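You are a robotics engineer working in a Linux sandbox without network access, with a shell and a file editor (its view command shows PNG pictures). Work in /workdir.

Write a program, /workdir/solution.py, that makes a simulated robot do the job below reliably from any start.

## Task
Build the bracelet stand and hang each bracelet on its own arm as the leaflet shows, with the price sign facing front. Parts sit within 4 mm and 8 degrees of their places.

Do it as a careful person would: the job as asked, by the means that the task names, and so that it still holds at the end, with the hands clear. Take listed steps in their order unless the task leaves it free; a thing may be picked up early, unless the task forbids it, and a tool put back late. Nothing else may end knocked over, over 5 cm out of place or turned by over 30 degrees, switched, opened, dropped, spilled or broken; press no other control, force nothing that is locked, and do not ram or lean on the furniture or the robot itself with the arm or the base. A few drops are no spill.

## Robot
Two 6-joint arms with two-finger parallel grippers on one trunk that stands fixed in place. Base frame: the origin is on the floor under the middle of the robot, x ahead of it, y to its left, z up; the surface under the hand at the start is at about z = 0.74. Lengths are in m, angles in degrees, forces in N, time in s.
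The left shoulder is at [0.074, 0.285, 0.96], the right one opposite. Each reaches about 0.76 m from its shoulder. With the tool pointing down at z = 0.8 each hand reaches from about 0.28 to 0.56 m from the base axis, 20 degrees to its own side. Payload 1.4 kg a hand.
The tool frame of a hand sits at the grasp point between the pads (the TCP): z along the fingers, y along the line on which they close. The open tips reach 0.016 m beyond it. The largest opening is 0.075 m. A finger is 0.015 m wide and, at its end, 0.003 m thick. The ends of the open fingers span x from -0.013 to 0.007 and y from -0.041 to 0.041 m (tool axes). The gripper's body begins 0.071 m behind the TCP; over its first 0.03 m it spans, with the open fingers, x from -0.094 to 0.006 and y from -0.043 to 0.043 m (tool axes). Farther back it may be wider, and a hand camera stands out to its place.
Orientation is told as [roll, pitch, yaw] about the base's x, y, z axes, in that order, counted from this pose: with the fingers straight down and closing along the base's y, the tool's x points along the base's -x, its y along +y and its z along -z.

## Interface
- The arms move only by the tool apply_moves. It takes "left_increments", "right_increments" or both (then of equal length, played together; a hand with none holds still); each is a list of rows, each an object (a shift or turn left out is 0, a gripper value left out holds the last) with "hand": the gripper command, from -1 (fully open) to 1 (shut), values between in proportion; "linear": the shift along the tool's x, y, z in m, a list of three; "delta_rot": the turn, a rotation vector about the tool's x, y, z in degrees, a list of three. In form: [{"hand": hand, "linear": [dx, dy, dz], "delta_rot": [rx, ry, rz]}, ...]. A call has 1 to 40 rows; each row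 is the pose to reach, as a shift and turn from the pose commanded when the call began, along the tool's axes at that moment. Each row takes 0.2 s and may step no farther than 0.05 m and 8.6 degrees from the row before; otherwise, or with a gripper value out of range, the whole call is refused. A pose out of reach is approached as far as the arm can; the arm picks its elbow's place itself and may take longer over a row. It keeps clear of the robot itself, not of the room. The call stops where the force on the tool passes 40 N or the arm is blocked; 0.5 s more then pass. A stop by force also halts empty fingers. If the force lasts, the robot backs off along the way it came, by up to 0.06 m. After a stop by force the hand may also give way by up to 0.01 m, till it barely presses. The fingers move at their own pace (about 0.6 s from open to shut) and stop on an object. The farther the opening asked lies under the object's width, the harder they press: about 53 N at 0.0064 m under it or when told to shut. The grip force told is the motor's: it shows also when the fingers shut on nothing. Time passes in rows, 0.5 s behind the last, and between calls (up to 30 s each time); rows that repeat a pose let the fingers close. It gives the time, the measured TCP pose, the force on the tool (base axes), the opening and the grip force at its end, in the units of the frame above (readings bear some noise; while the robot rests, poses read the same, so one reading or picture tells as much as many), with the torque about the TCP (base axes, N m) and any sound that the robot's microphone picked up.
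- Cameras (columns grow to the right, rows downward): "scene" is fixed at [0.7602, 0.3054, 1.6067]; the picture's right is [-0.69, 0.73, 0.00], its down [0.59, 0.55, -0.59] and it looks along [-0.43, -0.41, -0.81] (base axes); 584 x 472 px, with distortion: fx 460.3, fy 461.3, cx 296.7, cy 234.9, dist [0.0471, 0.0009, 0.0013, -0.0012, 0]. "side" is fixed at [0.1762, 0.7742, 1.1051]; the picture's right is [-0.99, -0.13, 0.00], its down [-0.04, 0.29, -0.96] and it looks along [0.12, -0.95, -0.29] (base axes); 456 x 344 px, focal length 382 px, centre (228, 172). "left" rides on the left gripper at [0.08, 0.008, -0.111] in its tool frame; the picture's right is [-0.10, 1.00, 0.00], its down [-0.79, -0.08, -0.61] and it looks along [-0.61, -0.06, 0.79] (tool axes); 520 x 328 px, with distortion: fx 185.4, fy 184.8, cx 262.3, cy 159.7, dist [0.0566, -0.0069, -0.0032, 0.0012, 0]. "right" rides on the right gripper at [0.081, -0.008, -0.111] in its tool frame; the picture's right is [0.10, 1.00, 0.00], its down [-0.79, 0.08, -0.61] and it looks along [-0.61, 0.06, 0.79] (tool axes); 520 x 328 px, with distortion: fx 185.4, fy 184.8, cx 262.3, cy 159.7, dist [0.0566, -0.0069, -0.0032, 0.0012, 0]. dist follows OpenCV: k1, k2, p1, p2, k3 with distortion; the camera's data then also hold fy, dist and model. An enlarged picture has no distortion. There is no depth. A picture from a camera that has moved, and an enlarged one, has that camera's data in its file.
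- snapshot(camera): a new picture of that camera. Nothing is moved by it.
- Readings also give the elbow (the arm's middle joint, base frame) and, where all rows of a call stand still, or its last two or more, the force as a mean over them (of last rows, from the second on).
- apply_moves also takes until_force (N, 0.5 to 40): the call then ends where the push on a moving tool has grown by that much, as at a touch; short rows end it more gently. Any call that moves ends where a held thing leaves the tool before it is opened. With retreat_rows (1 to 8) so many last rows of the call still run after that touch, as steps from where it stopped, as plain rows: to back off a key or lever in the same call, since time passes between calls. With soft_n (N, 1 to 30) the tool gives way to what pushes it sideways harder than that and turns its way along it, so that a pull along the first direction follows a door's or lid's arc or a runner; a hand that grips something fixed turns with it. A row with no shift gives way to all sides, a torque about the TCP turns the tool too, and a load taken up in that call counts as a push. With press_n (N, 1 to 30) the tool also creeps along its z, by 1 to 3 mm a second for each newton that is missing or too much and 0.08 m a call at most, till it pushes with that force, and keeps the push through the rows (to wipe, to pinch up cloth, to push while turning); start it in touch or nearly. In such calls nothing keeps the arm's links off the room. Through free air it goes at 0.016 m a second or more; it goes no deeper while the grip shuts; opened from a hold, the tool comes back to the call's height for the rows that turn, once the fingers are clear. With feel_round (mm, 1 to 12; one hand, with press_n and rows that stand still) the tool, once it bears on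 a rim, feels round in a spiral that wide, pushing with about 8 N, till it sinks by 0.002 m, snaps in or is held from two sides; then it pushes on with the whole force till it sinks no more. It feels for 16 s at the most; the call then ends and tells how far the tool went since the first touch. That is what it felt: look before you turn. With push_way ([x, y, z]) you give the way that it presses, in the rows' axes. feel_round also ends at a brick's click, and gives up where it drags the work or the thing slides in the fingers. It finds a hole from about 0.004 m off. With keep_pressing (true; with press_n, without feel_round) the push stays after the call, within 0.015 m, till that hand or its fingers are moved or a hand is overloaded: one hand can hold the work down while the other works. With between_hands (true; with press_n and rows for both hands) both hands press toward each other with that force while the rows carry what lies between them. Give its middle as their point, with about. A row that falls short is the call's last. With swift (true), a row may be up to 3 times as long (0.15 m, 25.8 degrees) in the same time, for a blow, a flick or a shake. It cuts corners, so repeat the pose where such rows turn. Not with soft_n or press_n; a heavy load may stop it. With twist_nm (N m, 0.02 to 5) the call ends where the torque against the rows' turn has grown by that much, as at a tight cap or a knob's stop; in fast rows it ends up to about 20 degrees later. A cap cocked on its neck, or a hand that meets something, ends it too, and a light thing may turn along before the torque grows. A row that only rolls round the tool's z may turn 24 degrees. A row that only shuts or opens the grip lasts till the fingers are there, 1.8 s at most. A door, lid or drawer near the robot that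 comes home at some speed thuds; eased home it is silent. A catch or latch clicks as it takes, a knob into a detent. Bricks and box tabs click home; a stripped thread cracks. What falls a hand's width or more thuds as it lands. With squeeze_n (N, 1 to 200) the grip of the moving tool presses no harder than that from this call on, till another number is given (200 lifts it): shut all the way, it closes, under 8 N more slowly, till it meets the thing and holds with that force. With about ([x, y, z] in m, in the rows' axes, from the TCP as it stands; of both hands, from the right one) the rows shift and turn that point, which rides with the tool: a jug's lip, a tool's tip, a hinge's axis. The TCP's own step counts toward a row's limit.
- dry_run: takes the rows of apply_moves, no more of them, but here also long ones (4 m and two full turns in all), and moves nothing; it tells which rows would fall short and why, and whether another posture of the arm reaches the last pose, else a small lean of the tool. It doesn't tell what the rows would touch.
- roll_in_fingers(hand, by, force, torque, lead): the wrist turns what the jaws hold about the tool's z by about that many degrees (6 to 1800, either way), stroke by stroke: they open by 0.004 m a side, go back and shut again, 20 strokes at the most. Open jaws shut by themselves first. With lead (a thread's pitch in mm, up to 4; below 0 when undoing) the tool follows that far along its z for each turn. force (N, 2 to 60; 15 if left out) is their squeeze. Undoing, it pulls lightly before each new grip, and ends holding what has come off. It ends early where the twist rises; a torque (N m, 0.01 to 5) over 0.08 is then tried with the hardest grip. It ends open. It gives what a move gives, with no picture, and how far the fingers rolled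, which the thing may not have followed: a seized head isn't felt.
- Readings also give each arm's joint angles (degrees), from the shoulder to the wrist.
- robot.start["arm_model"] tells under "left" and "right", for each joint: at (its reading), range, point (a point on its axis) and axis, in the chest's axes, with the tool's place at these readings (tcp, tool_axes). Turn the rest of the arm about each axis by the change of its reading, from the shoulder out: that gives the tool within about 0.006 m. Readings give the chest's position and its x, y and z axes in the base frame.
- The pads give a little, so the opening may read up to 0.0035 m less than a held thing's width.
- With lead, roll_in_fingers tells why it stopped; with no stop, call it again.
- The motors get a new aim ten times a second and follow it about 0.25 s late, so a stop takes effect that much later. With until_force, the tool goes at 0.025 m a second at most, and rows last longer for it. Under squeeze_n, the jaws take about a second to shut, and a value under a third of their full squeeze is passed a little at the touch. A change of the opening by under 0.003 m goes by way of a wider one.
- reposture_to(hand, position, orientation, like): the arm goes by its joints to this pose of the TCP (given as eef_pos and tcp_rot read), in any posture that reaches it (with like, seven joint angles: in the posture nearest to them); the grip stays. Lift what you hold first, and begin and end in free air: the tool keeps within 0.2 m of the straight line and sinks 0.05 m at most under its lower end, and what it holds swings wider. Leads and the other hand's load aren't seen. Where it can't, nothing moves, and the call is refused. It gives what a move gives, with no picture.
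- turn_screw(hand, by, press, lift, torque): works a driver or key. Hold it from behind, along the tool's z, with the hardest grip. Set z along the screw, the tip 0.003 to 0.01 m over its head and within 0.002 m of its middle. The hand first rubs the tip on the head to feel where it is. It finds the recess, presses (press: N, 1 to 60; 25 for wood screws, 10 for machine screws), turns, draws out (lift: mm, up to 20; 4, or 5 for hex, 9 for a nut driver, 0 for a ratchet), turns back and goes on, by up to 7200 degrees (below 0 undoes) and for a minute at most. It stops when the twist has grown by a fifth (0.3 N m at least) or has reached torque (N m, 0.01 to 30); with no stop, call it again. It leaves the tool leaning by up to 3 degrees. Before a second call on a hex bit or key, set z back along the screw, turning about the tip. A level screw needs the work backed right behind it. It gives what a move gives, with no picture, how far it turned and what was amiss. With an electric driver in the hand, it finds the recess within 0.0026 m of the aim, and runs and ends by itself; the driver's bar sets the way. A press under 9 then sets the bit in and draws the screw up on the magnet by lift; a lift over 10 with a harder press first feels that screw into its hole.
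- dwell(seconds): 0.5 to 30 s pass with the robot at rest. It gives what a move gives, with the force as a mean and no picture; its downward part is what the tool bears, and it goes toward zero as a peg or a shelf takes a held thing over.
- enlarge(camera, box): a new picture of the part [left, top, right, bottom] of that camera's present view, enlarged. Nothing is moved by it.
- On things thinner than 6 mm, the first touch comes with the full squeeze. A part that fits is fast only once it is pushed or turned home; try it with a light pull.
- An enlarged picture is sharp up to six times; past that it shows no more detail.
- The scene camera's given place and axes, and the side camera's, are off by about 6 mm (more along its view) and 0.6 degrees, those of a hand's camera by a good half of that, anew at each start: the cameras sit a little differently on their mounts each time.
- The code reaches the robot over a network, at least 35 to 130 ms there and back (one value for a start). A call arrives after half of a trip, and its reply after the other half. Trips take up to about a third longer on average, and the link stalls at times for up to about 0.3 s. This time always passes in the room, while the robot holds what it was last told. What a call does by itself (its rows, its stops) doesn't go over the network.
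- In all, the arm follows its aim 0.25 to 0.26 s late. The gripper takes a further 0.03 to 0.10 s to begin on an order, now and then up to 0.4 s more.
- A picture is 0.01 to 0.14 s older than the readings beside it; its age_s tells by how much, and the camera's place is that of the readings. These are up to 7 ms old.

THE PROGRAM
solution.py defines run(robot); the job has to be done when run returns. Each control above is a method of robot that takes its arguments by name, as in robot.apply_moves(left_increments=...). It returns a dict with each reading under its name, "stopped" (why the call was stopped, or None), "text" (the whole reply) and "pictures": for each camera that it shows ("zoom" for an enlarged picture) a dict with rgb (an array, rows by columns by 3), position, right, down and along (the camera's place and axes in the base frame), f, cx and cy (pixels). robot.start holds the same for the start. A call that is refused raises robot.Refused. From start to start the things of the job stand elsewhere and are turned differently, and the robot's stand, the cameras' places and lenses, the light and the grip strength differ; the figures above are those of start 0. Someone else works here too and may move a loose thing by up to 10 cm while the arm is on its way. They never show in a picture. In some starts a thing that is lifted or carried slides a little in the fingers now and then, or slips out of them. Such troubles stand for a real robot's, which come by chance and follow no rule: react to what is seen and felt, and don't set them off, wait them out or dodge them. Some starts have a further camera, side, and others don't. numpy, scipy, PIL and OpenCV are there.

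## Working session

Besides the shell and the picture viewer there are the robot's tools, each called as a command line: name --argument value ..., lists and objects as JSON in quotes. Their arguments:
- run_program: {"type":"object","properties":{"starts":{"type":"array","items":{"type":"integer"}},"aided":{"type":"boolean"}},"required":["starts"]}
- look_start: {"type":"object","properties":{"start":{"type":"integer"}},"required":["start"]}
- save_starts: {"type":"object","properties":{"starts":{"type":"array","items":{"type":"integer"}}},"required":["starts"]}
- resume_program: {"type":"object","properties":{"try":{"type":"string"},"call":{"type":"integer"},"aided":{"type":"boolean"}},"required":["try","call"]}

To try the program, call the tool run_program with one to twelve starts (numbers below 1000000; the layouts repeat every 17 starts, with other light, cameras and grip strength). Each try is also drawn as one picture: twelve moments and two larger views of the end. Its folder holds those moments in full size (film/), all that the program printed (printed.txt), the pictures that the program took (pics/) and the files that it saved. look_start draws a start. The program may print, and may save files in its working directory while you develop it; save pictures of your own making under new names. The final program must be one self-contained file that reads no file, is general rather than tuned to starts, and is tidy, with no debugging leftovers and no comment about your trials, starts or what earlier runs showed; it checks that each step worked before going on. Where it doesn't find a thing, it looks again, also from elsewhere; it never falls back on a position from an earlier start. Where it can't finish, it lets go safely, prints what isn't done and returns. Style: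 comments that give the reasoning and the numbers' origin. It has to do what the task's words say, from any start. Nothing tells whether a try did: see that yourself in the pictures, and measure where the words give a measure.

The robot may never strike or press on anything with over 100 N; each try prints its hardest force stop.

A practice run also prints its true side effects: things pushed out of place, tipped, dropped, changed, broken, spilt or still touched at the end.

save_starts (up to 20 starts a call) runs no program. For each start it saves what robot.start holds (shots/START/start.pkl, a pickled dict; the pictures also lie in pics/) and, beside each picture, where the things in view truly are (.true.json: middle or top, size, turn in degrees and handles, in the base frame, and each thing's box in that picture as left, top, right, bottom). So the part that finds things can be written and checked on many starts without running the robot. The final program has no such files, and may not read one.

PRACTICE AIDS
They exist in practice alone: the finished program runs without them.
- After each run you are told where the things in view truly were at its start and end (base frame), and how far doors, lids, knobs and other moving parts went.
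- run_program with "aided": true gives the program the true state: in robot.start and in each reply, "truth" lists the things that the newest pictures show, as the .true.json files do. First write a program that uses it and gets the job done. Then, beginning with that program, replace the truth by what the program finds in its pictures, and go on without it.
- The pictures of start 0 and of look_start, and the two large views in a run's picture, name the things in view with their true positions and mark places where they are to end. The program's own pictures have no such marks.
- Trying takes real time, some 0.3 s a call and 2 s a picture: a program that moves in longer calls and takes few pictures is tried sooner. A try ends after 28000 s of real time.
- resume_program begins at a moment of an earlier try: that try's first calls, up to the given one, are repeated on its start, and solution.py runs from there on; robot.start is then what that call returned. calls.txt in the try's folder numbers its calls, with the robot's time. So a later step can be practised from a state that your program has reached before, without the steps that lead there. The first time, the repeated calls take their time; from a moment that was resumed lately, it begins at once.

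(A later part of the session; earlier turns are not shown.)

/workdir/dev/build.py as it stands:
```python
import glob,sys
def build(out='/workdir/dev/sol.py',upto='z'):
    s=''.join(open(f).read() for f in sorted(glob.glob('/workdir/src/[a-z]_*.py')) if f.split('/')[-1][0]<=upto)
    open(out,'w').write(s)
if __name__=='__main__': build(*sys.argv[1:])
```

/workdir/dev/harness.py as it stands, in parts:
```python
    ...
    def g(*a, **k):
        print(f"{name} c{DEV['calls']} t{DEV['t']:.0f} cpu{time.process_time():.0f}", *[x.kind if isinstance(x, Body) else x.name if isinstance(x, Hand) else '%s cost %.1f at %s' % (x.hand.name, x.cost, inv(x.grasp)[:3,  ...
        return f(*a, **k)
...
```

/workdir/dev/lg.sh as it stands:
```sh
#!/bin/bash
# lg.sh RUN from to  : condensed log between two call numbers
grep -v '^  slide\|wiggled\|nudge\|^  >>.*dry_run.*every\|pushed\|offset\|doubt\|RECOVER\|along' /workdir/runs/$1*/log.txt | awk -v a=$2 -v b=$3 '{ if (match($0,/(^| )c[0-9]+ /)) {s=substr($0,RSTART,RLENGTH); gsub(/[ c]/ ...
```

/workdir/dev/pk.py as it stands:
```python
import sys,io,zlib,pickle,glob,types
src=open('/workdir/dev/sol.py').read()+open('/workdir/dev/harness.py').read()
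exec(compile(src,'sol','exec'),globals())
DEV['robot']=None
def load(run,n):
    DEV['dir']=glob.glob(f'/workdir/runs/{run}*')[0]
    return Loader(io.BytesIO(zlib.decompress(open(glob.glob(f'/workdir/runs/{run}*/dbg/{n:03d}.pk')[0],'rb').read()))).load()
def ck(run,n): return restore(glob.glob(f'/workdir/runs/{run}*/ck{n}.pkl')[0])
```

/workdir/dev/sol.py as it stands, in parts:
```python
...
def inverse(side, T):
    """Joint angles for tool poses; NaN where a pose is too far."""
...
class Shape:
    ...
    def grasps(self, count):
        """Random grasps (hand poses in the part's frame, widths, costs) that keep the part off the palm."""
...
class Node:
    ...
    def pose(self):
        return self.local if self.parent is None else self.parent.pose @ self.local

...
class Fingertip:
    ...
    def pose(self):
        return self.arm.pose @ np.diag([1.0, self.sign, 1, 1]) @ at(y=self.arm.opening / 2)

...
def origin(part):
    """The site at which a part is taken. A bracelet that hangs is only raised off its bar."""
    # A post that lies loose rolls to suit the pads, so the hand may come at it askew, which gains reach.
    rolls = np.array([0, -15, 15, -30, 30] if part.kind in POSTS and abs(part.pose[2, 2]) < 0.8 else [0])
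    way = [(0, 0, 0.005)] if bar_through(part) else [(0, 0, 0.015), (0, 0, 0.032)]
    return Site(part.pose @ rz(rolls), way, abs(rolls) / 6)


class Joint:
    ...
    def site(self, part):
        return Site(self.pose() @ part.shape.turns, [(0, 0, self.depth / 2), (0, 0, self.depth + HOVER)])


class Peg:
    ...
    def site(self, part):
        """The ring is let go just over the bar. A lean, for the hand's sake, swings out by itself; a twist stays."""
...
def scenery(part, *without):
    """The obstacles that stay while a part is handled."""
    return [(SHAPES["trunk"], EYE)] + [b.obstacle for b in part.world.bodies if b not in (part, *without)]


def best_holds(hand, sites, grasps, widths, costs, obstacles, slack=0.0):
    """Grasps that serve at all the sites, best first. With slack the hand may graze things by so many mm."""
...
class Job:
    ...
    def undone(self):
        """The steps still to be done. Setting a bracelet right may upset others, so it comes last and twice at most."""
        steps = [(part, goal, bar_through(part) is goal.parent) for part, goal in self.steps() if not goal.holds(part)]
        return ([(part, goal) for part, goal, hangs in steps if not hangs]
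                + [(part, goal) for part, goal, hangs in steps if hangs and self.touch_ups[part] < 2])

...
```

```bash
cd /workdir/dev; cat > t63.py <<'EOF'
from pk import *
import time
job,*m=ck(sys.argv[1],int(sys.argv[2])); part,goal=job.undone()[0]; W=job.world
print(part.kind,part.pose[:3,3]*1e3,[h.bias for h in W.arms])
obstacles=scenery(part); here=origin(part); there=goal.site(part); G=part.shape.grasps(20000)
for slack in (0,4):
  for h in W.arms:
    for name,s in (('here',[here]),('there',[there]),('both',[here,there])):
        f=best_holds(h,s,*G,obstacles,slack); f0=best_holds(h,s,*G,[],slack)
        print(slack,h.name,name,len(f),['%.1f'%x.cost for x in f[:3]],'free',len(f0),['%.1f'%x.cost for x in f0[:3]], *[inverse(h.side,g[0].poses[0]@g[0].grasp) for g in (f,f0) if g])
EOF
export OMP_NUM_THREADS=1 OPENBLAS_NUM_THREADS=1; python t63.py 041_start150 265; cd ..; bash dev/lg.sh 041_start147 425 530 150
```

```text
sign [ 641.5 -169.7  753.1] [array([ 1.3,  0.6, -1.1,  0.6,  0.9,  4.3]), array([ 0.6, -0.3, -0.2, -2.3, -0.3,  2.4])]
0 left here 0 [] free 0 []
0 left there 76 ['0.4', '0.4', '0.4'] free 100 ['0.0', '0.0', '0.0'] [-39.9  25.7 114.7  29.   13.1  49.6] [-35.   22.8 123.8  16.4  23.7  52.1]
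0 left both 0 [] free 0 []
0 right here 0 [] free 0 []
0 right there 151 ['0.4', '0.4', '0.5'] free 92 ['0.0', '0.0', '0.0'] [ 53.4  44.4  83.2  40.5  -8.7 -34.8] [ 47.7  32.9 109.4   8.  -23.9 -35. ]
0 right both 0 [] free 0 []
4 left here 0 [] free 0 []
4 left there 78 ['0.4', '0.4', '0.4'] free 100 ['0.0', '0.0', '0.0'] [-39.9  25.7 114.7  29.   13.1  49.6] [-35.   22.8 123.8  16.4  23.7  52.1]
4 left both 0 [] free 0 []
4 right here 0 [] free 0 []
4 right there 163 ['0.4', '0.4', '0.5'] free 96 ['0.0', '0.0', '0.0'] [ 53.4  44.4  83.2  40.5  -8.7 -34.8] [ 47.7  32.9 109.4   8.  -23.9 -35. ]
4 right both 0 [] free 0 []
  p127 c427 right f333 cone True 0.73/0.65/33 moved 1.5/0.2 +2/3
DONE cone 48 [-0.  -0.  -0.3 -0.1 -0.1  0. ]
pick c427 t995 cpu45 right cost 1.9 at [12.6 -0.  50.6] sign
  p128 c432 right f191 sign True 1.00/1.00/42 moved 1.1/0.4 +1/1
  p129 c434 right f320 sign True 0.92/0.65/89 moved 1.8/0.3 +1/1
  p130 c436 right f291 sign True 0.96/0.90/92 moved 0.2/0.1 +0/1
  p131 c440 right f265 sign True 0.93/0.80/92 moved 3.5/2.1 +1/1
plug c440 t1030 cpu46 right cost 0.7 at [11.1  0.2 53.2] sign
  p132 c443 right f269 sign True 0.99/0.96/89 moved 4.2/0.3 +4/4
  p133 c444 right f191 base True 1.00/1.00/150 moved 0.8/0.1; sign True 0.98/0.95/64 moved 0.2/0.1 +3/3
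  p134 c446 right f467 sign True 1.00/1.00/151 moved 6.1/0.3; base True 0.99/0.70/170 moved 1.8/0.5 +3/3
go_and_see c446 t1046 cpu46 left sign base
  p135 c448 left f191  +3/5
  p136 c449 left f704 sign True 0.89/0.74/114 moved 16.5/1.6; base True 1.00/1.00/96 moved 4.0/0.5 +2/3
  p137 c450 right f473 sign True 0.99/0.74/155 moved 10.9/0.6; base True 0.99/0.64/166 moved 2.0/0.3 +3/3
go_and_see c450 t1054 cpu47 left sign base
  p138 c452 left f191  +4/5
  p139 c453 left f506 sign True 0.86/0.58/86 moved 1.0/0.1; base True 0.99/0.96/132 moved 0.3/0.2 +2/3
  p140 c456 right f504 sign True 0.99/0.59/162 moved 0.4/0.3; base True 0.78/0.54/216 moved 0.4/0.1 +2/3
  p141 c457 left f506 sign True 1.00/1.00/101 moved 15.8/1.5; base True 0.99/0.96/144 moved 3.2/0.5 +2/3
  p142 c458 right f507 sign True 1.00/1.00/175 moved 12.8/0.5; base True 0.77/0.47/217 moved 1.2/0.1 +2/3
go_and_see c458 t1065 cpu48 left sign base
  p143 c460 left f191  +3/5
  p144 c461 left f599 sign True 0.93/0.41/137 moved 15.3/1.4; base True 0.99/0.98/158 moved 1.6/0.3 +2/3
  p145 c462 right f507 sign False 0.00/0.00/0 moved 2.9/0.2; base True 0.77/0.52/219 moved 2.1/0.2 +1/3
go_and_see c462 t1071 cpu49 left sign base
  p146 c464 left f191  +5/5
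  p147 c465 left f553 sign True 0.93/0.45/157 moved 1.5/0.4; base True 0.94/0.91/308 moved 1.0/0.2 +3/3
   lowered [-0.4  0.5  6.6]
  p148 c478 right f402 sign True 0.96/0.67/104 moved 0.4/0.2; base True 1.00/1.00/116 moved 1.6/0.2 +2/3
  p149 c479 left f543 sign True 0.85/0.58/110 moved 1.3/0.6; base True 0.99/0.98/220 moved 0.8/0.2 +3/3
go_and_see c479 t1111 cpu50 left sign base
  p150 c481 left f191  +3/5
  p151 c482 left f635 sign True 0.87/0.77/75 moved 5.2/6.9; base True 0.97/0.67/89 moved 2.0/0.3 +2/3
go_and_see c482 t1118 cpu51 left sign base
  p152 c484 left f191  +5/5
  p153 c485 left f614 sign True 0.98/0.96/66 moved 5.4/0.3; base True 0.96/0.71/94 moved 0.4/0.2 +2/3
  p154 c486 right f403 sign True 0.92/0.41/78 moved 3.5/0.4; base False 0.00/0.00/0 moved 6.0/0.5 +2/3
go_and_see c488 t1129 cpu52 left sign
  p155 c490 left f191  +4/5
  p156 c491 left f544 sign False 0.00/0.00/0 moved 0.8/0.3 +4/4
Trying again: the sign is not in its place
survey dump 523 paired 13 of 13
   seek orange 0.77 [458.4 198.1 786.2] True
   seek sign 0.84 [ 272.7 -554.7  740. ] False
pick c523 t1224 cpu62 right cost 1.3 at [14.1  0.  48.6] sign
  p157 c525 right f191 sign False 0.00/0.00/0 moved 0.0/0.0 
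  p158 c526 right f389 sign False 0.00/0.00/0 moved 0.0/0.0 
  p159 c527 scene f3828 sign None 0.00/0.00/0 moved 0.0/0.0 
go_and_see c527 t1238 cpu63 left sign
Trying again: the sign is not in its place
survey dump 558 paired 13 of 13
   seek sign 0.75 [714.9  37.3 758.7] False
```

```bash
cd /workdir; wc -l src/*; ls runs | tail -15; cat dev/mk.sh; cat dev/ed.py
```

```text
   225 src/a_geometry.py
   336 src/b_shapes.py
   532 src/c_world.py
   220 src/d_finding.py
   294 src/e_moving.py
   153 src/f_looking.py
   257 src/g_planning.py
   400 src/h_skills.py
   310 src/i_job.py
  2727 total
040_start140
040_start141
040_start142
041_start143
041_start144
041_start145
041_start146
041_start147
041_start148
041_start149
041_start150
041_start151
041_start152
041_start153
041_start154
#!/bin/bash
# usage: mk.sh exp   -> solution.py = src + harness + exp
cd /workdir; python dev/build.py; cat dev/sol.py dev/harness.py dev/$1.py > solution.py; python -m py_compile solution.py
def sub(path, old, new, count=1):
    path='/workdir/src/'+path; s=open(path).read(); assert old in s, (path, old); open(path,'w').write(s.replace(old,new,count))
def between(path, a, b, new):
    path='/workdir/src/'+path; s=open(path).read(); i=s.index(a); j=s.index(b,i) if b else len(s); open(path,'w').write(s[:i]+new+s[j:])
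```

```bash
cd /workdir; cat src/g_planning*
```

```text
# ------------------------------------------------------------------------------------ choosing grasps

# The open fingers keep this far from a part, and come and go along this much of the tool's axis.
PLAY, BACK = 0.007, 0.036
# A part waits this far over its joint; a shorter move would be spoilt by the joints' sticking.
HOVER = 0.012
# The costs below are rough risks on one scale, on which passing a part to the other hand counts this much.
PASSING = 2.5

Hold = namedtuple("Hold", "cost hand grasp width poses")


class Site:
    """Where a part is taken or left: the poses that it may have, and the shifts that lead it away."""

    def __init__(self, poses, way, costs=0.0):
        self.poses, self.way = np.reshape(poses, (-1, 4, 4)), np.array(way, float)
        self.costs = costs * np.ones(len(self.poses))

    def stops(self, H):
        """Hand poses that the site calls for, each with the gap between the pads and the part."""
        return ([(H @ at(z=-back), PLAY) for back in (0, BACK / 2, BACK)]
                + [(at(*shift) @ H, 0) for shift in self.way])

    def postures(self, hand, grasps, slack):
        """Cost for each grasp and each of the poses, from the nearness of the joints' ends."""
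        H, slack = (self.poses[None] @ grasps[:, None]).reshape(-1, 4, 4), min(slack, 1.0)
        index = np.flatnonzero(hand.headroom(inverse(hand.side, H)) > -slack)
        least = np.min([hand.headroom(inverse(hand.side, T)) for T, _ in self.stops(H[index])], 0)
        costs = np.full(len(H), np.inf)
        costs[index] = np.where(least > -slack, 2.5 * np.exp(-least / 7), np.inf)
        return costs.reshape(len(grasps), -1) + self.costs

    def crowding(self, hand, grasps, widths, costs, obstacles, slack):
        """Adds to such costs, for each grasp's best poses, what the nearness of obstacles is worth."""
        most = min(max(12, 1500 // len(costs)), costs.shape[1])
        costs = np.where(costs <= np.sort(costs, 1)[:, most - 1:most], costs, np.inf)
        g, p = np.nonzero(np.isfinite(costs))
        room = np.full(len(g), 0.03)
        for T, play in self.stops(self.poses[p] @ grasps[g]):
            i = np.flatnonzero(room > -0.001 * slack)
            if len(i):
                points = arm_balls(hand.side, inverse(hand.side, T[i]), widths[g[i]] + 2 * play)
                room[i] = np.minimum(room[i], arm_room(points, obstacles))
        costs[g, p] += np.where(room > -0.001 * slack, 5 * np.exp(-np.maximum(room, -0.004) / 0.004), np.inf)
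        return costs


def bar_through(part):
    """The bar that runs through a bracelet; None if there is none."""
    return next((bar for bar in part.world.bodies if bar.kind == "bar" and part.kind in BRACELETS and not bar.lost
                 and (abs((inv(bar.pose) @ part.pose)[:3, 3]) < [0.085, 0.02, 0.025]).all()), None)


def origin(part):
    """The site at which a part is taken. A bracelet that hangs is only raised off its bar."""
    # A post that lies loose rolls to suit the pads, so the hand may come at it askew, which gains reach.
    rolls = np.array([0, -15, 15, -30, 30] if part.kind in POSTS and abs(part.pose[2, 2]) < 0.8 else [0])
    way = [(0, 0, 0.005)] if bar_through(part) else [(0, 0, 0.015), (0, 0, 0.032)]
    return Site(part.pose @ rz(rolls), way, abs(rolls) / 6)


class Joint:
    """A plug-in joint. The part sinks by depth to its seat on the parent; tip is its spot that enters first."""

    def __init__(self, parent, seat, depth, lead_in, tip=EYE):
        self.parent, self.seat, self.depth, self.lead_in, self.tip = parent, seat, depth, lead_in, tip

    def pose(self, height=0.0):
        return self.parent.pose @ at(z=height) @ self.seat

    @property
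    def mouth(self):
        return self.pose(self.depth) @ self.tip

    def guesses(self):
        """Poses that a part may have been left in here, home or on the rim, each with its covariance and parent."""
        return [(self.seat, spread([0.0003, 0.0003, 0.001], 0.7), self.parent),
                (at(z=self.depth) @ self.seat, spread([0.003, 0.003, 0.002], 2), self.parent)]

    def take(self, part):
        part.put(*self.guesses()[0])
        part.give = spread([0.0005, 0.0005, 0.005], 1.5)

    def holds(self, part):
        return part.parent is self.parent and (part.bears or gap(part.local @ self.tip, self.seat @ self.tip)[0] < 0.003)

    def site(self, part):
        return Site(self.pose() @ part.shape.turns, [(0, 0, self.depth / 2), (0, 0, self.depth + HOVER)])


class Peg:
    """A bracelet's place on an arm of a bar. Unless exact, any place on that arm will do."""
    # The ring's inside, and how far its middle hangs under the bar's axis.
    INSIDE = Beads.CIRCLE - Beads.BEAD
    DROOP = INSIDE - 0.0155

    def __init__(self, parent, x, exact):
        self.parent, self.seat, self.exact = parent, at(x, 0, -self.DROOP) @ rz(90), exact

    def guesses(self):
        return [(at(x) @ self.seat @ rz(yaw), spread([0.001, 0.004, 0.001], [3, 6, 7]), self.parent)
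                for x in (0, -0.012, 0.012, -0.024, 0.024) for yaw in (0, -18, 18)]

    def take(self, part):
        part.put(*self.guesses()[0])

    def holds(self, part):
        # The task allows 4 mm and 8 degrees; a little of that is left to the error of sight.
        off, askew = abs(part.local[0, 3] - self.seat[0, 3]), np.degrees(np.arccos(min(abs(part.local[0, 1]), 1)))
        return part.parent is self.parent and (off < 0.0035 and askew < 7.5 if self.exact else off < 0.03)

    def site(self, part):
        """The ring is let go just over the bar. A lean, for the hand's sake, swings out by itself; a twist stays."""
        bar, x = self.parent.pose, self.seat[0, 3]
        # The bar dips under the ring by the play in its socket, so that the ring lands a little farther out.
        release = bar @ at(-0.0005 * np.sign(x), 0, 0.003) @ self.seat
        yaw, lean = (a.ravel() for a in np.meshgrid([-12, -4, 0, 4, 12], [-24, -12, 0, 12, 24]))
        poses = release @ at(z=self.INSIDE) @ rz(yaw) @ rx(lean) @ at(z=-self.INSIDE)
        # It comes from 22 mm past the bar's end, with the bar in its middle.
        outs = [0] if bar_through(part) else np.linspace(0, 0.108 - abs(x), 3)
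        way = [np.sign(x) * out * bar[:3, 0] + [0, 0, 0.008 * (len(outs) > 1)] for out in outs]
        others, balls = scenery(part, self.parent), part.shape.balls
        room = np.min([clearance(apply(at(*s) @ poses, balls[:, :3]), balls[:, 3], others) for s in way], 0)
        costs = (yaw / 2.5) ** 2 + (lean / 20) ** 2 + 3 * np.exp(-room / 0.003)
        keep = np.argsort(costs)[:17]
        return Site(chain(poses[keep], part.shape.turns), way, np.repeat(costs[keep], len(part.shape.turns)))


def scenery(part, *without):
    """The obstacles that stay while a part is handled."""
    return [(SHAPES["trunk"], EYE)] + [b.obstacle for b in part.world.bodies if b not in (part, *without)]


def best_holds(hand, sites, grasps, widths, costs, obstacles, slack=0.0):
    """Grasps that serve at all the sites, best first. With slack the hand may graze things by so many mm."""
    tables = []
    for site in sites:
        tables.append(np.vstack([site.postures(hand, grasps[i:i + 100], slack) for i in range(0, len(grasps), 100)]))
        keep = np.isfinite(tables[-1]).any(1)
        grasps, widths, costs, tables = grasps[keep], widths[keep], costs[keep], [t[keep] for t in tables]
        if not keep.any():
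            return []
    least = costs + sum(t.min(1) for t in tables)
    order, found = np.argsort(least), []
    for first in range(0, len(order), 100):
        i, rated = order[first:first + 100], []
        if len(found) > 30 and min(f.cost for f in found) < least[i[0]] + 0.3:
            break
        for site, table in zip(sites, tables):
            if len(i):
                rated.append(site.crowding(hand, grasps[i], widths[i], table[i], obstacles, slack))
                keep = np.isfinite(rated[-1]).any(1)
                i, rated = i[keep], [r[keep] for r in rated]
        found += [Hold(costs[k] + sum(r[n].min() for r in rated), hand, grasps[k], widths[k],
                       [site.poses[r[n].argmin()] for site, r in zip(sites, rated)]) for n, k in enumerate(i)]
    return sorted(found, key=lambda f: f.cost)


def hand_balls(hold):
    """The balls of a hand that holds a part or backs away from it, in the part's frame."""
    fingers = [apply(at(y=s * (hold.width / 2 + play)), FINGER_BALLS[:, :3] * [1, s, 1])
               for play in (0, PLAY) for s in (1, -1)]
    return apply(hold.grasp, np.vstack([np.array(ARM_BALLS[6])[:, :3]] + fingers))


def sharing(first, second):
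    """For each pair from two lists of holds, the cost of having both hands on the part."""
    radii = np.r_[RADII[HAND], RADII[FINGERS]]
    theirs = np.vstack([hand_balls(hold) for hold in second])
    gaps = np.array([((cdist(theirs, hand_balls(hold)) - radii).min(1).reshape(len(second), -1) - radii).min(1)
                     for hold in first])
    return np.where(gaps > 0.004, PASSING + 5 * np.exp(-abs(gaps) / 0.005), np.inf)


def meeting(giver, taker, part, obstacles):
    """A pose of the part in free air at which one hold can follow the other; None if there is none."""
    one, two = giver.hand.side, taker.hand.side
    poses = forward(one, uniform(LOW + 8, HIGH - 8, (20000, 6))) @ inv(giver.grasp)
    poses = poses[(abs(poses[:, :3, 3] - [0.4, 0, 1.02]) < [0.2, 0.25, 0.16]).all(1)]
    poses = (at(*RANDOM.normal(0, 0.04, (3, 12, 1))) @ poses).reshape(-1, 4, 4)
    q = np.array([inverse(side, poses @ hold.grasp @ at(z=-back))
                  for back in (0, BACK + 0.02) for side, hold in ((one, giver), (two, taker))])
    spare = np.minimum(giver.hand.headroom(q[::2]), taker.hand.headroom(q[1::2])).min(0)
    for i in np.argsort(-spare)[:40]:
        a, b = arm_balls(one, q[0, i], giver.width), arm_balls(two, q[1, i], taker.width)
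        apart = cdist(a, b) - RADII - RADII[:, None]
        apart[HAND, HAND] = 1
        load = apply(poses[i], part.shape.balls[:, :3])
        if (spare[i] > 4 and apart.min() > 0.025 and arm_room(np.array([a, b]), obstacles).min() > 0.028
                and clearance(load[None], part.shape.balls[:, 3], obstacles)[0] > 0.028):
            return poses[i]
    return None


def plan(part, goal, slack=0):
    """The holds that bring a part to its goal, from the first (or present) one on.

    The last has the part's final pose; one that takes the part from the other hand has their meeting pose first.
    A part at the very end of the reach calls for more samples and for slack: a finger may brush the table.
    No holds at all mean that the part must be set down and taken anew.
    """
    hands, obstacles = part.world.arms, scenery(part)
    there, (grasps, widths, costs) = goal.site(part), part.shape.grasps(4000 * (1 + 2 * slack))
    if part.kind in POSTS or part.kind in ("cone", "sign"):
        # The hand's own camera sees the joint only in this band before the fingers.
        costs = costs + 0.8 * (abs(inv(grasps)[:, 0, 3] - 0.042) > 0.033)

    def some(hand, site):
        """Holds of all sorts that serve at one site."""
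        found = best_holds(hand, [site], grasps[::3], widths[::3], 0 * costs[::3], obstacles, slack)[:60]
        own = {g.tobytes(): c for g, c in zip(grasps, costs)}
        found = [hold._replace(cost=hold.cost + own[hold.grasp.tobytes()]) for hold in found]
        return found + best_holds(hand, [site], grasps[1::3], widths[1::3], costs[1::3], obstacles, slack)[:40]

    if part.parent in hands:
        here, now = None, Hold(0, part.parent, inv(part.local), part.parent.opening, [])
        direct = best_holds(now.hand, [there], now.grasp[None], np.array([now.width]), np.zeros(1), obstacles, slack + 1.5)
    else:
        here = origin(part)
        direct = sum((best_holds(hand, [here, there], grasps, widths, costs, obstacles, slack)[:1] for hand in hands), [])
    best = min(direct, key=lambda hold: hold.cost, default=None)
    bound = np.inf if best is None else best.cost - (0 if here else 3)
    chains, givers = [], hands if bound > PASSING + 1 and not bar_through(part) else []
    firsts = {hand: some(hand, here) if here else [now] * (hand is now.hand) for hand in givers}
    lasts = {hand: some(hand, there) for hand in givers}
    for hand in (hand for hand in givers if firsts[hand]):
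        start, direct_ends, own_ends = firsts[hand], lasts[hand.other], lasts[hand]
        before = np.array([hold.cost for hold in start])[:, None]
        if direct_ends:
            total = before + sharing(start, direct_ends) + [hold.cost for hold in direct_ends]
            chains += [(total[i, j], [start[i], direct_ends[j]]) for j, i in enumerate(total.argmin(0))]
        if own_ends:
            # The other hand holds the part for a moment, so that this one can take it anew.
            middles = [Hold(costs[k], hand.other, grasps[k], widths[k], []) for k in choice(len(grasps), 80)]
            into, onward = before + sharing(start, middles), sharing(middles, own_ends) + [h.cost for h in own_ends]
            chains += [(into[:, m].min() + hold.cost + onward[m].min(),
                        [start[into[:, m].argmin()], hold, own_ends[onward[m].argmin()]]) for m, hold in enumerate(middles)]
    for cost, holds in sorted(chains, key=lambda c: c[0])[:25]:
        if cost < bound:
            poses = [meeting(a, b, part, obstacles) for a, b in zip(holds, holds[1:])]
            if all(pose is not None for pose in poses):
                return holds[:1] + [hold._replace(poses=[pose] + hold.poses) for hold, pose in zip(holds[1:], poses)]
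    if best or slack < 4:
        return [best] if best else plan(part, goal, slack + 2)
    # At the worst it is taken in any way at all, to be set down where it can be taken better.
    # That is no help for the sign, which the fingers cannot get under once it lies flat.
    if any(lasts.values()) and part.kind != "sign":
        if not here:
            return []
        for slack in (4, 6, 9):
            holds = [hold for hand in hands for hold in best_holds(hand, [here], grasps, widths, costs, obstacles, slack)]
            if holds:
                return [min(holds, key=lambda hold: hold.cost)]
    raise Missing(part, "has no grasp that brings it to its place")
```

```bash
cd /workdir; cat src/e_moving* src/f_looking*
```

```text
# --------------------------------------------------------------------------------------------- moving

class Balls:
    """Part of an arm as an obstacle for the other."""

    def __init__(self, centres, radii):
        self.centres, self.radii, self.middle = centres, radii, centres.mean(0)
        self.radius = (norm(centres - self.middle, axis=1) + radii).max()

    def distance(self, points):
        return (cdist(points, self.centres) - self.radii).min(1)

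    def hides(self, points, eye, grow):
        return behind_balls(points, eye, self.centres, self.radii + grow)


class Friction:
    """The band of leads (aim minus reading, degrees) in which an arm's joints stand still.

    Its middle and half width follow the gravity moment on each joint; the factors were fitted to some
    hundred small moves. A Kalman filter learns this arm's departures from them (12 numbers), the load's
    weight, and the twist by which the robot's commanded pose differs from the one on record here.
    """
    MASSES = {1: (0.9, [0, 0, 0.2]), 2: (0.8, [0.18, 0, 0.05]), 6: (1.0, [-0.044, 0, -0.11])}
    SAG = np.array([0, 0.33, 0.41, 0.2, 0, 0])
    HALF, PER_MOMENT = np.array([0.57, 0.26, 0.55, 0.8, 0.76, 0.8]), np.array([0, 1.72, 1.12, 3, 3, 0])
    # N m for each degree of lead.
    STIFFNESS = np.array([1.4, 1.4, 1.4, 0.17, 0.17, 0.17])

    def __init__(self, arm):
        self.arm, self.trim, self.P = arm, np.zeros(19), np.diag([0.08] * 6 + [0.12] * 6 + [0.0] * 7) ** 2

    def load(self, weight):
        self.trim[12], self.P[12], self.P[:, 12] = weight, 0, 0
        self.P[12, 12] = (0.3 * weight) ** 2

    def lead(self, q, way):
        """The lead under which the joints move this way (0 for rest), and how it depends on the trim."""
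        frames, J, held = links(self.arm.side, q), jacobian(self.arm.side, q), self.arm.held

        def moments(T, point):
            return J.T @ np.r_[UP, np.cross(apply(T, [point])[0], UP)]

        gravity = sum(mass * moments(frames[k], point) * (np.arange(6) <= k) for k, (mass, point) in self.MASSES.items())
        load = moments(frames[6] @ held.local, held.shape.middle) if held else np.zeros(6)
        H = np.c_[np.eye(6), np.diag(way), load / self.STIFFNESS, -57.3 * np.linalg.pinv(J, 0.002)]
        return self.SAG * gravity + way * (self.HALF + self.PER_MOMENT * abs(gravity)) + H @ self.trim, H

    def learn(self, q, way, lead, travel):
        """Takes in the leads that a free move ended with."""
        self.P[:12, :12] += np.eye(12) * (0.015 ** 2 + min(0.002 * norm(travel), 0.06) ** 2)
        expected, H = self.lead(q, way)
        # Each command is carried out with some 0.5 mm and 0.13 degrees of noise.
        spill = np.linalg.pinv(adjoint(inv(forward(self.arm.side, q))) @ jacobian(self.arm.side, q), 0.005) * 57.3
        used = way != 0
        H, miss = H[used], (lead - expected)[used]
        S = H @ self.P @ H.T + (spill @ spread(0.0005, 0.13) @ spill.T + 0.07 ** 2 * np.eye(6))[used][:, used]
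        if used.any() and miss @ np.linalg.solve(S, miss) < 30:
            gain = np.linalg.solve(S, H @ self.P).T
            self.trim, self.P = self.trim + gain @ miss, self.P - gain @ H @ self.P
            self.arm.command, self.trim[13:] = from_twist(self.trim[13:]) @ self.arm.command, 0


class Hand(Arm):
    """An arm under command. All poses and joint angles given to it are true ones, not readings."""
    # How far the hand moves for each degree of a joint, roughly.
    LEVER = np.radians([0.5, 0.5, 0.45, 0.27, 0.2, 0.12])

    def __init__(self, world, name, reading):
        super().__init__(world, name, reading)
        self.command, self.friction, self.width = self.read_pose(reading), Friction(self), 0

    @property
    def other(self):
        return next(arm for arm in self.world.arms if arm is not self)

    def load(self, part):
        self.held = part
        self.friction.load(part.shape.weight if part else 0)

    def headroom(self, q):
        """Degrees left to the nearest end of a joint's range; those of a nearly stretched elbow give little reach."""
        readings = q - self.bias
        return np.nan_to_num(np.minimum((readings - LOW) * [1, 1, 0.5, 1, 1, 1], HIGH - readings).min(-1), nan=-99)

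    def grips(self):
        """Empty fingers shut to nothing; the thinnest part, the sign, keeps them over 1 mm apart."""
        return self.opening > 0.0007

    def play(self, poses, grip=None, rehearse=False):
        """Commands these poses, a row each, with more rows where a step is over the robot's limits."""
        steps = [self.command]
        for pose in poses:
            last, twist = steps[-1], to_twist(inv(steps[-1]) @ pose)
            n = int(max(norm(twist[:3]) / 0.048, np.degrees(norm(twist[3:])) / 8.3)) + 1
            steps += [last @ from_twist(twist * i / n) for i in range(1, n + 1)]
        for first in range(1, len(steps), 40):
            twists = [to_twist(inv(self.command) @ pose) for pose in steps[first:first + 40]]
            rows = [{"linear": t[:3].tolist(), "delta_rot": np.degrees(t[3:]).tolist()} for t in twists]
            if grip is not None:
                rows[0]["hand"] = float(np.clip(1 - 2 * grip / FULL_OPEN, -1, 1))
            arguments = {self.name + "_increments": rows}
            if rehearse and "short by" in self.world.call("dry_run", **arguments)["text"]:
                raise Trouble(f"the {self.name} arm would meet the robot's body")
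            reply = self.world.call("apply_moves", **arguments)
            self.command = self.command @ from_twist(twists[-1])
            fault = reply["stopped"] or next((key for key in reply if "out of reach" in key), None)
            if fault:
                self.resume()
                raise Trouble(f"{self.name} arm: {fault}")

    def resume(self):
        """After a stop the command is known no more; it is near where the arm has come to rest."""
        self.command = forward(self.side, self.q + self.friction.lead(self.q, np.zeros(6))[0])
        J = jacobian(self.side, self.q) * np.radians(1)
        self.friction.P[13:, 13:] += J @ J.T

    def grip(self, opening):
        self.play([self.command] * 2, opening)

    def drive(self, path, push=None, grip=None):
        """Takes the joints through path, a row each, with their friction and backlash made up for.

        A move into touch has push: for each row the wrench (base axes, about the origin) to be exerted.
        """
        path = np.vstack([self.angles, path])
        # Each row aims ahead the way that its joint will go next. A joint with nowhere to go is let be.
        ways = np.zeros(path.shape)
        for k in range(len(path)):
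            ahead = np.vstack([path[k + 1:] - path[k], np.zeros(6)])
            moves = abs(ahead) > 0.04
            ways[k] = np.where(moves.any(0), np.sign(ahead[moves.argmax(0), range(6)]), ways[k - 1] * (k > 0))
        readings = path - self.bias - self.wander + np.where(ways, self.BACKLASH * ways, self.slack)
        aims = readings + [self.friction.lead(q, way)[0] for q, way in zip(readings, ways)]
        if push is not None:
            aims[1:] += [jacobian(self.side, q).T @ w / Friction.STIFFNESS for q, w in zip(path[1:], push)]
        start, aims = self.q, aims.clip(LOW - LEEWAY, HIGH + LEEWAY)
        # The joints get time to take up the slack and to arrive; then the lead is taken off, lest they creep.
        rest = readings[-1] + self.friction.lead(readings[-1], np.zeros(6))[0]
        easing = np.linspace(aims[-1], rest, 2 if push is None else 2 + int(norm(push[-1][:3]) / 4))
        # Near its own body the robot is asked first, since a move that it cuts short loses the command.
        near = arm_room(arm_balls(self.side, aims, self.opening), [(SHAPES["trunk"], EYE)], 0).min() < 0.02
        self.play(forward(self.side, np.vstack([aims[0], aims, aims[-1], easing])), grip, near or self.headroom(aims + self.bias).min() < 0)
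        moved = (ways[-1] != 0) & ((ways[-1] * (self.q - start) > 0.1) | (np.ptp(readings, axis=0) > 1))
        self.slack = np.where(moved, self.BACKLASH * ways[-1], self.slack)
        self.pose = forward(self.side, self.angles)
        if push is None:
            self.friction.learn(self.q, ways[-1], aims[-1] - self.q, self.q - start)

    def reach(self, poses):
        q = inverse(self.side, poses)
        if (self.headroom(q) < -2).any():
            raise Trouble(f"{self.name} arm: pose out of reach")
        return q

    def slide(self, *poses, step=0.004, press=None, point=UP, way=-UP):
        """Moves straight from pose to pose. In touch, a point of the load presses one way with so many N."""
        path = self.reach(np.vstack([line(a, b, step) for a, b in zip((self.pose,) + poses, poses)]))
        if press is None:
            return self.drive(path)
        # The force builds up by 2 N a row.
        path = np.vstack([path] + [path[-1]] * int(press / 2))
        self.drive(path, np.outer(np.minimum(2 + 2 * np.arange(len(path)), press), np.r_[way, np.cross(point, way)]))

    def withdraw(self, pose):
        """Slides toward a pose for as far as the joints allow."""
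        poses = line(self.pose, pose, 0.003)
        poses = poses[np.minimum.accumulate(self.headroom(inverse(self.side, poses))) > -1.9]
        if len(poses):
            self.slide(poses[-1])

    def dip(self, q, tip):
        """The joint steps that lower a point of the tool's frame by a metre with the shoulder alone."""
        frames = links(self.side, q)
        return np.array([0, np.degrees(1 / apply(inv(frames[0] @ at(0.02)) @ frames[6], [tip])[0, 0]), 0, 0, 0, 0])

    def poised(self, goal, tip, height, askew):
        """The posture from which the shoulder alone, lowering tip by height, puts it where a goal pose has it.

        Wrist joints that are right within askew degrees are left as they stand.
        """
        q = self.reach(goal)
        q[3:] = np.where(abs(q - self.angles) > askew, q, self.angles)[3:]
        for _ in range(2):
            J, point = jacobian(self.side, q)[:, :3], apply(forward(self.side, q), [tip])[0]
            q[:3] += np.degrees(np.linalg.solve(J[:3] + np.cross(J[3:].T, point).T, apply(goal, [tip])[0] - point))
        return q - height * self.dip(q, tip)

    def line_up(self, posture, askew):
        """Nudges the joints to the angles that posture() gives; tells how many degrees the farthest went.

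        A move of all joints ends 1 to 2 mm off, but a joint that is let be stays put. So each is nudged
        only while it reads wrong; 0.06 degrees of yaw or elbow are some 0.4 mm. A nudge has about that
        much noise itself, so the demand is eased as they go on.
        """
        start, extra = self.q, np.zeros(6)
        for count in range(12):
            step, before = posture() - self.angles, self.q
            off = abs(step) > np.array([0.06, 0.45, 0.06, askew, askew, askew]) * (1 + count / 10)
            if not off.any():
                break
            self.drive([self.angles + off * (step + np.sign(step) * extra)])
            extra = np.where(off & (abs(self.q - before) < 0.02), extra + 0.04, 0)
            print("    nudge", (step * off * 100).round(), ((self.q - before) * 100).round())
        return abs(self.q - start).max()

    def lower(self, tip, by):
        path = self.angles + np.linspace(0, by, 2 + int(abs(by) / 0.002))[1:, None] * self.dip(self.angles, tip)
        self.drive(path, 0 * path)

    def obstacles(self, *without):
        """Everything that this arm must not touch. The other arm's links are given 15 mm more."""
        centres = self.other.balls()
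        groups = (slice(0, 5), slice(5, PALM.start), PALM, FINGERS)
        return ([(SHAPES["trunk"], EYE)]
                + [b.obstacle for b in self.world.bodies if b not in without and b is not self.held]
                + [(Balls(centres[g], RADII[g] + more), EYE) for g, more in zip(groups, (0.015, 0.015, 0.006, 0))])

    def room(self, q, obstacles, opening=None, loaded=True):
        """The least gap that the arm and its load keep in each of these postures."""
        points, radii = arm_balls(self.side, q, self.opening if opening is None else opening), RADII
        room = arm_room(points, obstacles)
        if loaded and self.held:
            balls = self.held.shape.balls
            load = apply(forward(self.side, q) @ self.held.local, balls[:, :3])
            own = norm(load[:, :, None] - points[:, None, :PALM.start - 4], axis=3) - radii[:PALM.start - 4]
            room = np.minimum(np.minimum(room, clearance(load, balls[:, 3], obstacles)), own.min((1, 2)) - 0.015)
        return room

    def between(self, a, b, step=0.008):
        return np.linspace(a, b, int(norm((b - a) * self.LEVER) / step) + 2)

    def route(self, goal, obstacles, opening, margin):
        """Corners of a way to the goal that keeps a margin, or near its ends what these allow; else None."""
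        ends = np.array([self.angles, goal])
        hands, spare = forward(self.side, ends), self.room(ends, obstacles, opening) - 0.001

        def free(a, b):
            q = self.between(a, b)
            distance, angle = gap(forward(self.side, q)[:, None], hands)
            need = np.minimum(spare + 12 * margin * (distance + angle / 600), margin).min(1)
            return all((self.room(q[k], obstacles, opening) >= need[k]).all() for k in (slice(0, None, 5), slice(None)))

        def onward(branch):
            pose = forward(self.side, branch[-1])
            size = choice([0.03, 0.08, 0.16])
            shift = size * (RANDOM.normal(0, 0.45, 3) + [0, 0, uniform()] - uniform() * pose[:3, 2])
            q = inverse(self.side, at(*shift) @ pose)
            return q + uniform() ** 2 * 3 * size * (ends.mean(0) - q + RANDOM.normal(0, 25, 6))

        if free(*ends):
            return list(ends)
        # Two trees grow from the ends, mostly upward and backward, till a straight way joins them.
        trees = [[[ends[0]]], [[ends[1]]]]
        for i in range(500):
            mine, theirs = trees[i % 2], trees[1 - i % 2]
            branch = mine[RANDOM.integers(len(mine))]
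            q = onward(branch)
            if self.headroom(q) > 0 and free(branch[-1], q):
                mine.append(branch + [q])
                nearest = min(theirs, key=lambda b: norm((b[-1] - q) * self.LEVER) * uniform(1, 2))
                if free(q, nearest[-1]):
                    corners = (mine[-1] + nearest[::-1])[::1 - 2 * (i % 2)]
                    way = [0]
                    while way[-1] < len(corners) - 1:
                        way.append(next(k for k in range(len(corners) - 1, way[-1], -1)
                                        if k == way[-1] + 1 or free(corners[way[-1]], corners[k])))
                    return [corners[k] for k in way]
        return None

    def travel(self, pose, grip=None, without=(), short=0.0):
        """Goes to a pose, or to so far short of it, round all obstacles: the nearer they are, the more slowly."""
        goal, obstacles = self.reach(pose), self.obstacles(*without)
        opening = self.opening if grip is None else grip
        corners = next(filter(None, (self.route(goal, obstacles, opening, margin) for margin in (0.022, 0.008, 0.002))), None)
        if corners is None:
            raise Trouble(f"{self.name} arm: no free way")
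        q = np.vstack([self.between(a, b, 0.003)[1:] for a, b in zip(corners, corners[1:])])
        q = q[:1 + np.flatnonzero(np.r_[True, gap(forward(self.side, q[1:]), pose)[0] >= short])[-1]]
        steps = norm(np.diff(np.vstack([corners[0], q]), axis=0) * self.LEVER, axis=1)
        gone = np.cumsum(steps)
        pace = np.clip(1.5 * self.room(q, obstacles, opening) - 0.005, 0.005, 0.025 if self.held else 0.04)
        pace = np.minimum(pace, 0.004 + 0.5 * np.minimum(gone, gone[-1] - gone))
        pace = (pace + 0.4 * abs(gone[:, None] - gone)).min(1)
        rows = np.cumsum(steps / pace)
        marks = np.linspace(0, rows[-1], int(rows[-1]) + 2)[1:]
        self.drive(np.array([np.interp(marks, rows, column) for column in q.T]).T, grip=grip)

    def park(self):
        pose = tool(0.2, 0.5 * self.side, 1.05, 50 * self.side, 15)
        if gap(self.pose, pose)[0] > 0.04:
            self.travel(pose)


# -------------------------------------------------------------------------------------------- looking

def raw_pixels(lens, camera, points):
    """Where points fall in a camera's plain picture, and whether they are within it."""
    c = apply(inv(camera), points)
    flat = c[:, :2] / np.maximum(c[:, 2:], 1e-3)
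    k1, k2 = lens.get("dist", (0, 0))[:2]
    r2 = np.minimum((flat ** 2).sum(1, keepdims=True), 3)
    u = flat * (1 + k1 * r2 + k2 * r2 ** 2) * lens["f"] + [lens["cx"], lens["cy"]]
    return u, ((u > 4) & (u < np.array(lens["rgb"].shape[1::-1]) - 5)).all(1)


def unhidden(eye, points, things):
    free = np.ones(len(points), bool)
    for shape, T in things:
        back = inv(T)
        free &= ~shape.hides(apply(back, points), apply(back, [eye])[0], -0.001)
    return free


def share_seen(world, name, points, *without):
    """The share of some points that a camera sees, were it not for the bodies named."""
    camera = world.cameras[name].pose
    things = [(b.shape, b.pose) for b in world.bodies if b not in without]
    things += [(Balls(arm.balls(), RADII), EYE) for arm in world.arms]
    return np.mean(raw_pixels(world.lenses[name], camera, points)[1] & unhidden(camera[:3, 3], points, things))


def picture(world, name, points=None):
    """A new view of all that a camera sees, or an enlarged one of some points."""
    lens = world.lenses[name]
    size = np.array(lens["rgb"].shape[1::-1])
    low, high = 0 * size, size
    if points is not None:
        u = np.clip(raw_pixels(lens, world.cameras[name].pose, points)[0], 0, size)
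        # Enlarging gains detail up to six times.
        span = size * np.clip(((np.ptp(u, axis=0) + 8) / size).max(), 1 / 6, 1)
        low = np.clip((u.max(0) + u.min(0) - span) / 2, 0, size - span)
        high = low + span
    reply = world.call("enlarge", camera=name, box=[int(round(x)) for x in (*low, *high)])
    return View(world, name, reply["pictures"]["zoom"])


def cube(pose, half):
    return apply(pose, np.array(rectangle(2, 2, -1) + rectangle(2, 2, 1)) * half)


def hull_of(body, margin=0.012):
    return cube(body.pose @ at(*body.shape.middle), np.ptp(body.shape.corners, axis=0) / 2 + margin)


def in_hand(local, shift, degrees):
    """Covariance of a held part, in its own axes, from standard deviations in the tool's."""
    A = adjoint(inv(local))
    return A @ spread(shift, degrees) @ A.T


def neighbours(world, centre, *without):
    near = [(b.shape.distance(apply(inv(b.pose), [centre]))[0], b) for b in world.bodies
            if b.kind not in FIXTURES + ("slot",) and b not in without]
    return [b for distance, b in sorted(near, key=lambda n: n[0])[:6] if distance < 0.1]


def ray(camera, body):
    """The direction in which a body has a camera, in the body's axes."""
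    eye = (inv(body.pose) @ camera.pose)[:3, 3]
    return eye / norm(eye)


def edge_on(camera, body):
    """Whether a camera sees a flat part from near its plane, where a shift in that plane goes unnoticed."""
    return abs(ray(camera, body)[1]) < (0.25 if body.kind in BRACELETS else 0.4 if body.kind == "sign" else 0)


def second_fit(view, body, shifted):
    """Matches a body that fits poorly; if shifted, also as if it, what bears it or the looking arm had moved."""
    world = view.world
    # What is joined to it must fit as well. Where that has been seen in its place, only the body can have moved.
    kin = [b for b in world.bodies if b is not body and b.root is body.root and in_sight(view, b) > 3]
    steady = any(view.matched.get(b, (0, 0, 0))[2] > 30 for b in kin)
    bodies = [body] + [b for b in kin if not steady and b.kind not in BRACELETS][:4]
    tries = 12 if body.kind in BRACELETS else 4
    best = Match(view, bodies, tries)
    for size in (0.3, 1) * (shifted and not (body.kind in BRACELETS and edge_on(view, body))):
        if best.quality[0] < 0.72:
            before, node = world.snapshot(), body
            while isinstance(node, Body) and (node is body or not steady):
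                node.loosen(node.give * size ** 2)
                node = node.parent
            for arm in {body.root.parent, view.parent.parent} - {None}:
                arm.loosen(4 * size ** 2)
            match = Match(view, bodies, int(5 * tries * size))
            if (match.quality[0] > max(best.quality[0] + 0.12, 0.72) and match.score > best.score + 0.03
                    and match.length[0] > 0.6 * best.length[0]):
                best = match
            else:
                world.restore(before)
    # A poor match may bear out a place, but not move it far: it may have caught on a neighbour's edge.
    good = best.support[0] > 0.58 and best.weakest[0] > 0.25 and (best.quality[0] > 0.72 or norm(best.x[:3]) < 0.003)
    if good:
        best.commit()
    return bool(good)


def fit(view, bodies, extras=(), shifted=True):
    """Matches bodies, and extras where they fit. Tells for each body: True, False, or None if it is unseen."""
    verdict, together = dict.fromkeys(bodies), [*bodies, *extras]
    while together:
        match = Match(view, together, 4)
        seen = [b for b, length in zip(together, match.length) if length >= 8]
        good = [b for b, quality in zip(together, match.quality) if quality > (0.8 if b in bodies else 0.7)]
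        verdict.update({b: b in good for b, length in zip(together, match.length) if length >= 16 and b in bodies})
        if good == seen:
            match.commit()
            break
        together = good
    return {b: second_fit(view, b, shifted) if seen is False else seen for b, seen in verdict.items()}


def look(world, name, bodies, points, enlarged=True, shifted=True):
    """Takes a picture and matches the bodies named, along with what else stands about the points."""
    view = picture(world, name, points if enlarged else None)
    verdict = fit(view, bodies, neighbours(world, points.mean(0), *bodies), shifted)
    world.remove(view)
    return verdict


def go_and_see(hand, points, *without, across=np.zeros((3, 1)), floor=TABLE):
    """Brings the hand's camera to where it sees the points, best at right angles to the columns of across."""
    world, n, centre = hand.world, 1500, points.mean(0)
    mount = world.cameras[hand.name].local
    # The upper third of the picture is free of the fingers.
    rays = np.c_[uniform(-0.6, 0.6, n), uniform(-0.6, -0.25, n), np.ones(n)]
    ranges = uniform(0.17, 0.42, n)
    spots = apply(mount, rays / norm(rays, axis=1)[:, None] * ranges[:, None])
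    poses = tool(*centre, uniform(-180, 180, n), uniform(0, 80, n)) @ rz(uniform(-100, 100, n)) @ at(*-spots.T)
    q, eyes = inverse(hand.side, poses), (poses @ mount)[:, :3, 3]
    costs = 8 * ranges + norm((q - hand.angles) * hand.LEVER, axis=1) + uniform(0, 0.3, n)
    costs += 3 * norm((eyes - centre) / ranges[:, None] @ across, axis=1)
    order = np.flatnonzero((hand.headroom(q) > 4) & (poses[:, 2, 3] > floor + 0.04))
    order = order[np.argsort(costs[order])][:300]
    obstacles = hand.obstacles()
    things = hand.obstacles(*without)
    order = order[hand.room(q[order], obstacles) > 0.025] if len(order) else order
    for i in sorted(order[:80], key=lambda i: costs[i] - 4 * unhidden(eyes[i], points, things).mean())[:3]:
        try:
            hand.travel(poses[i])
            return True
        except Trouble:
            pass
    return False
```

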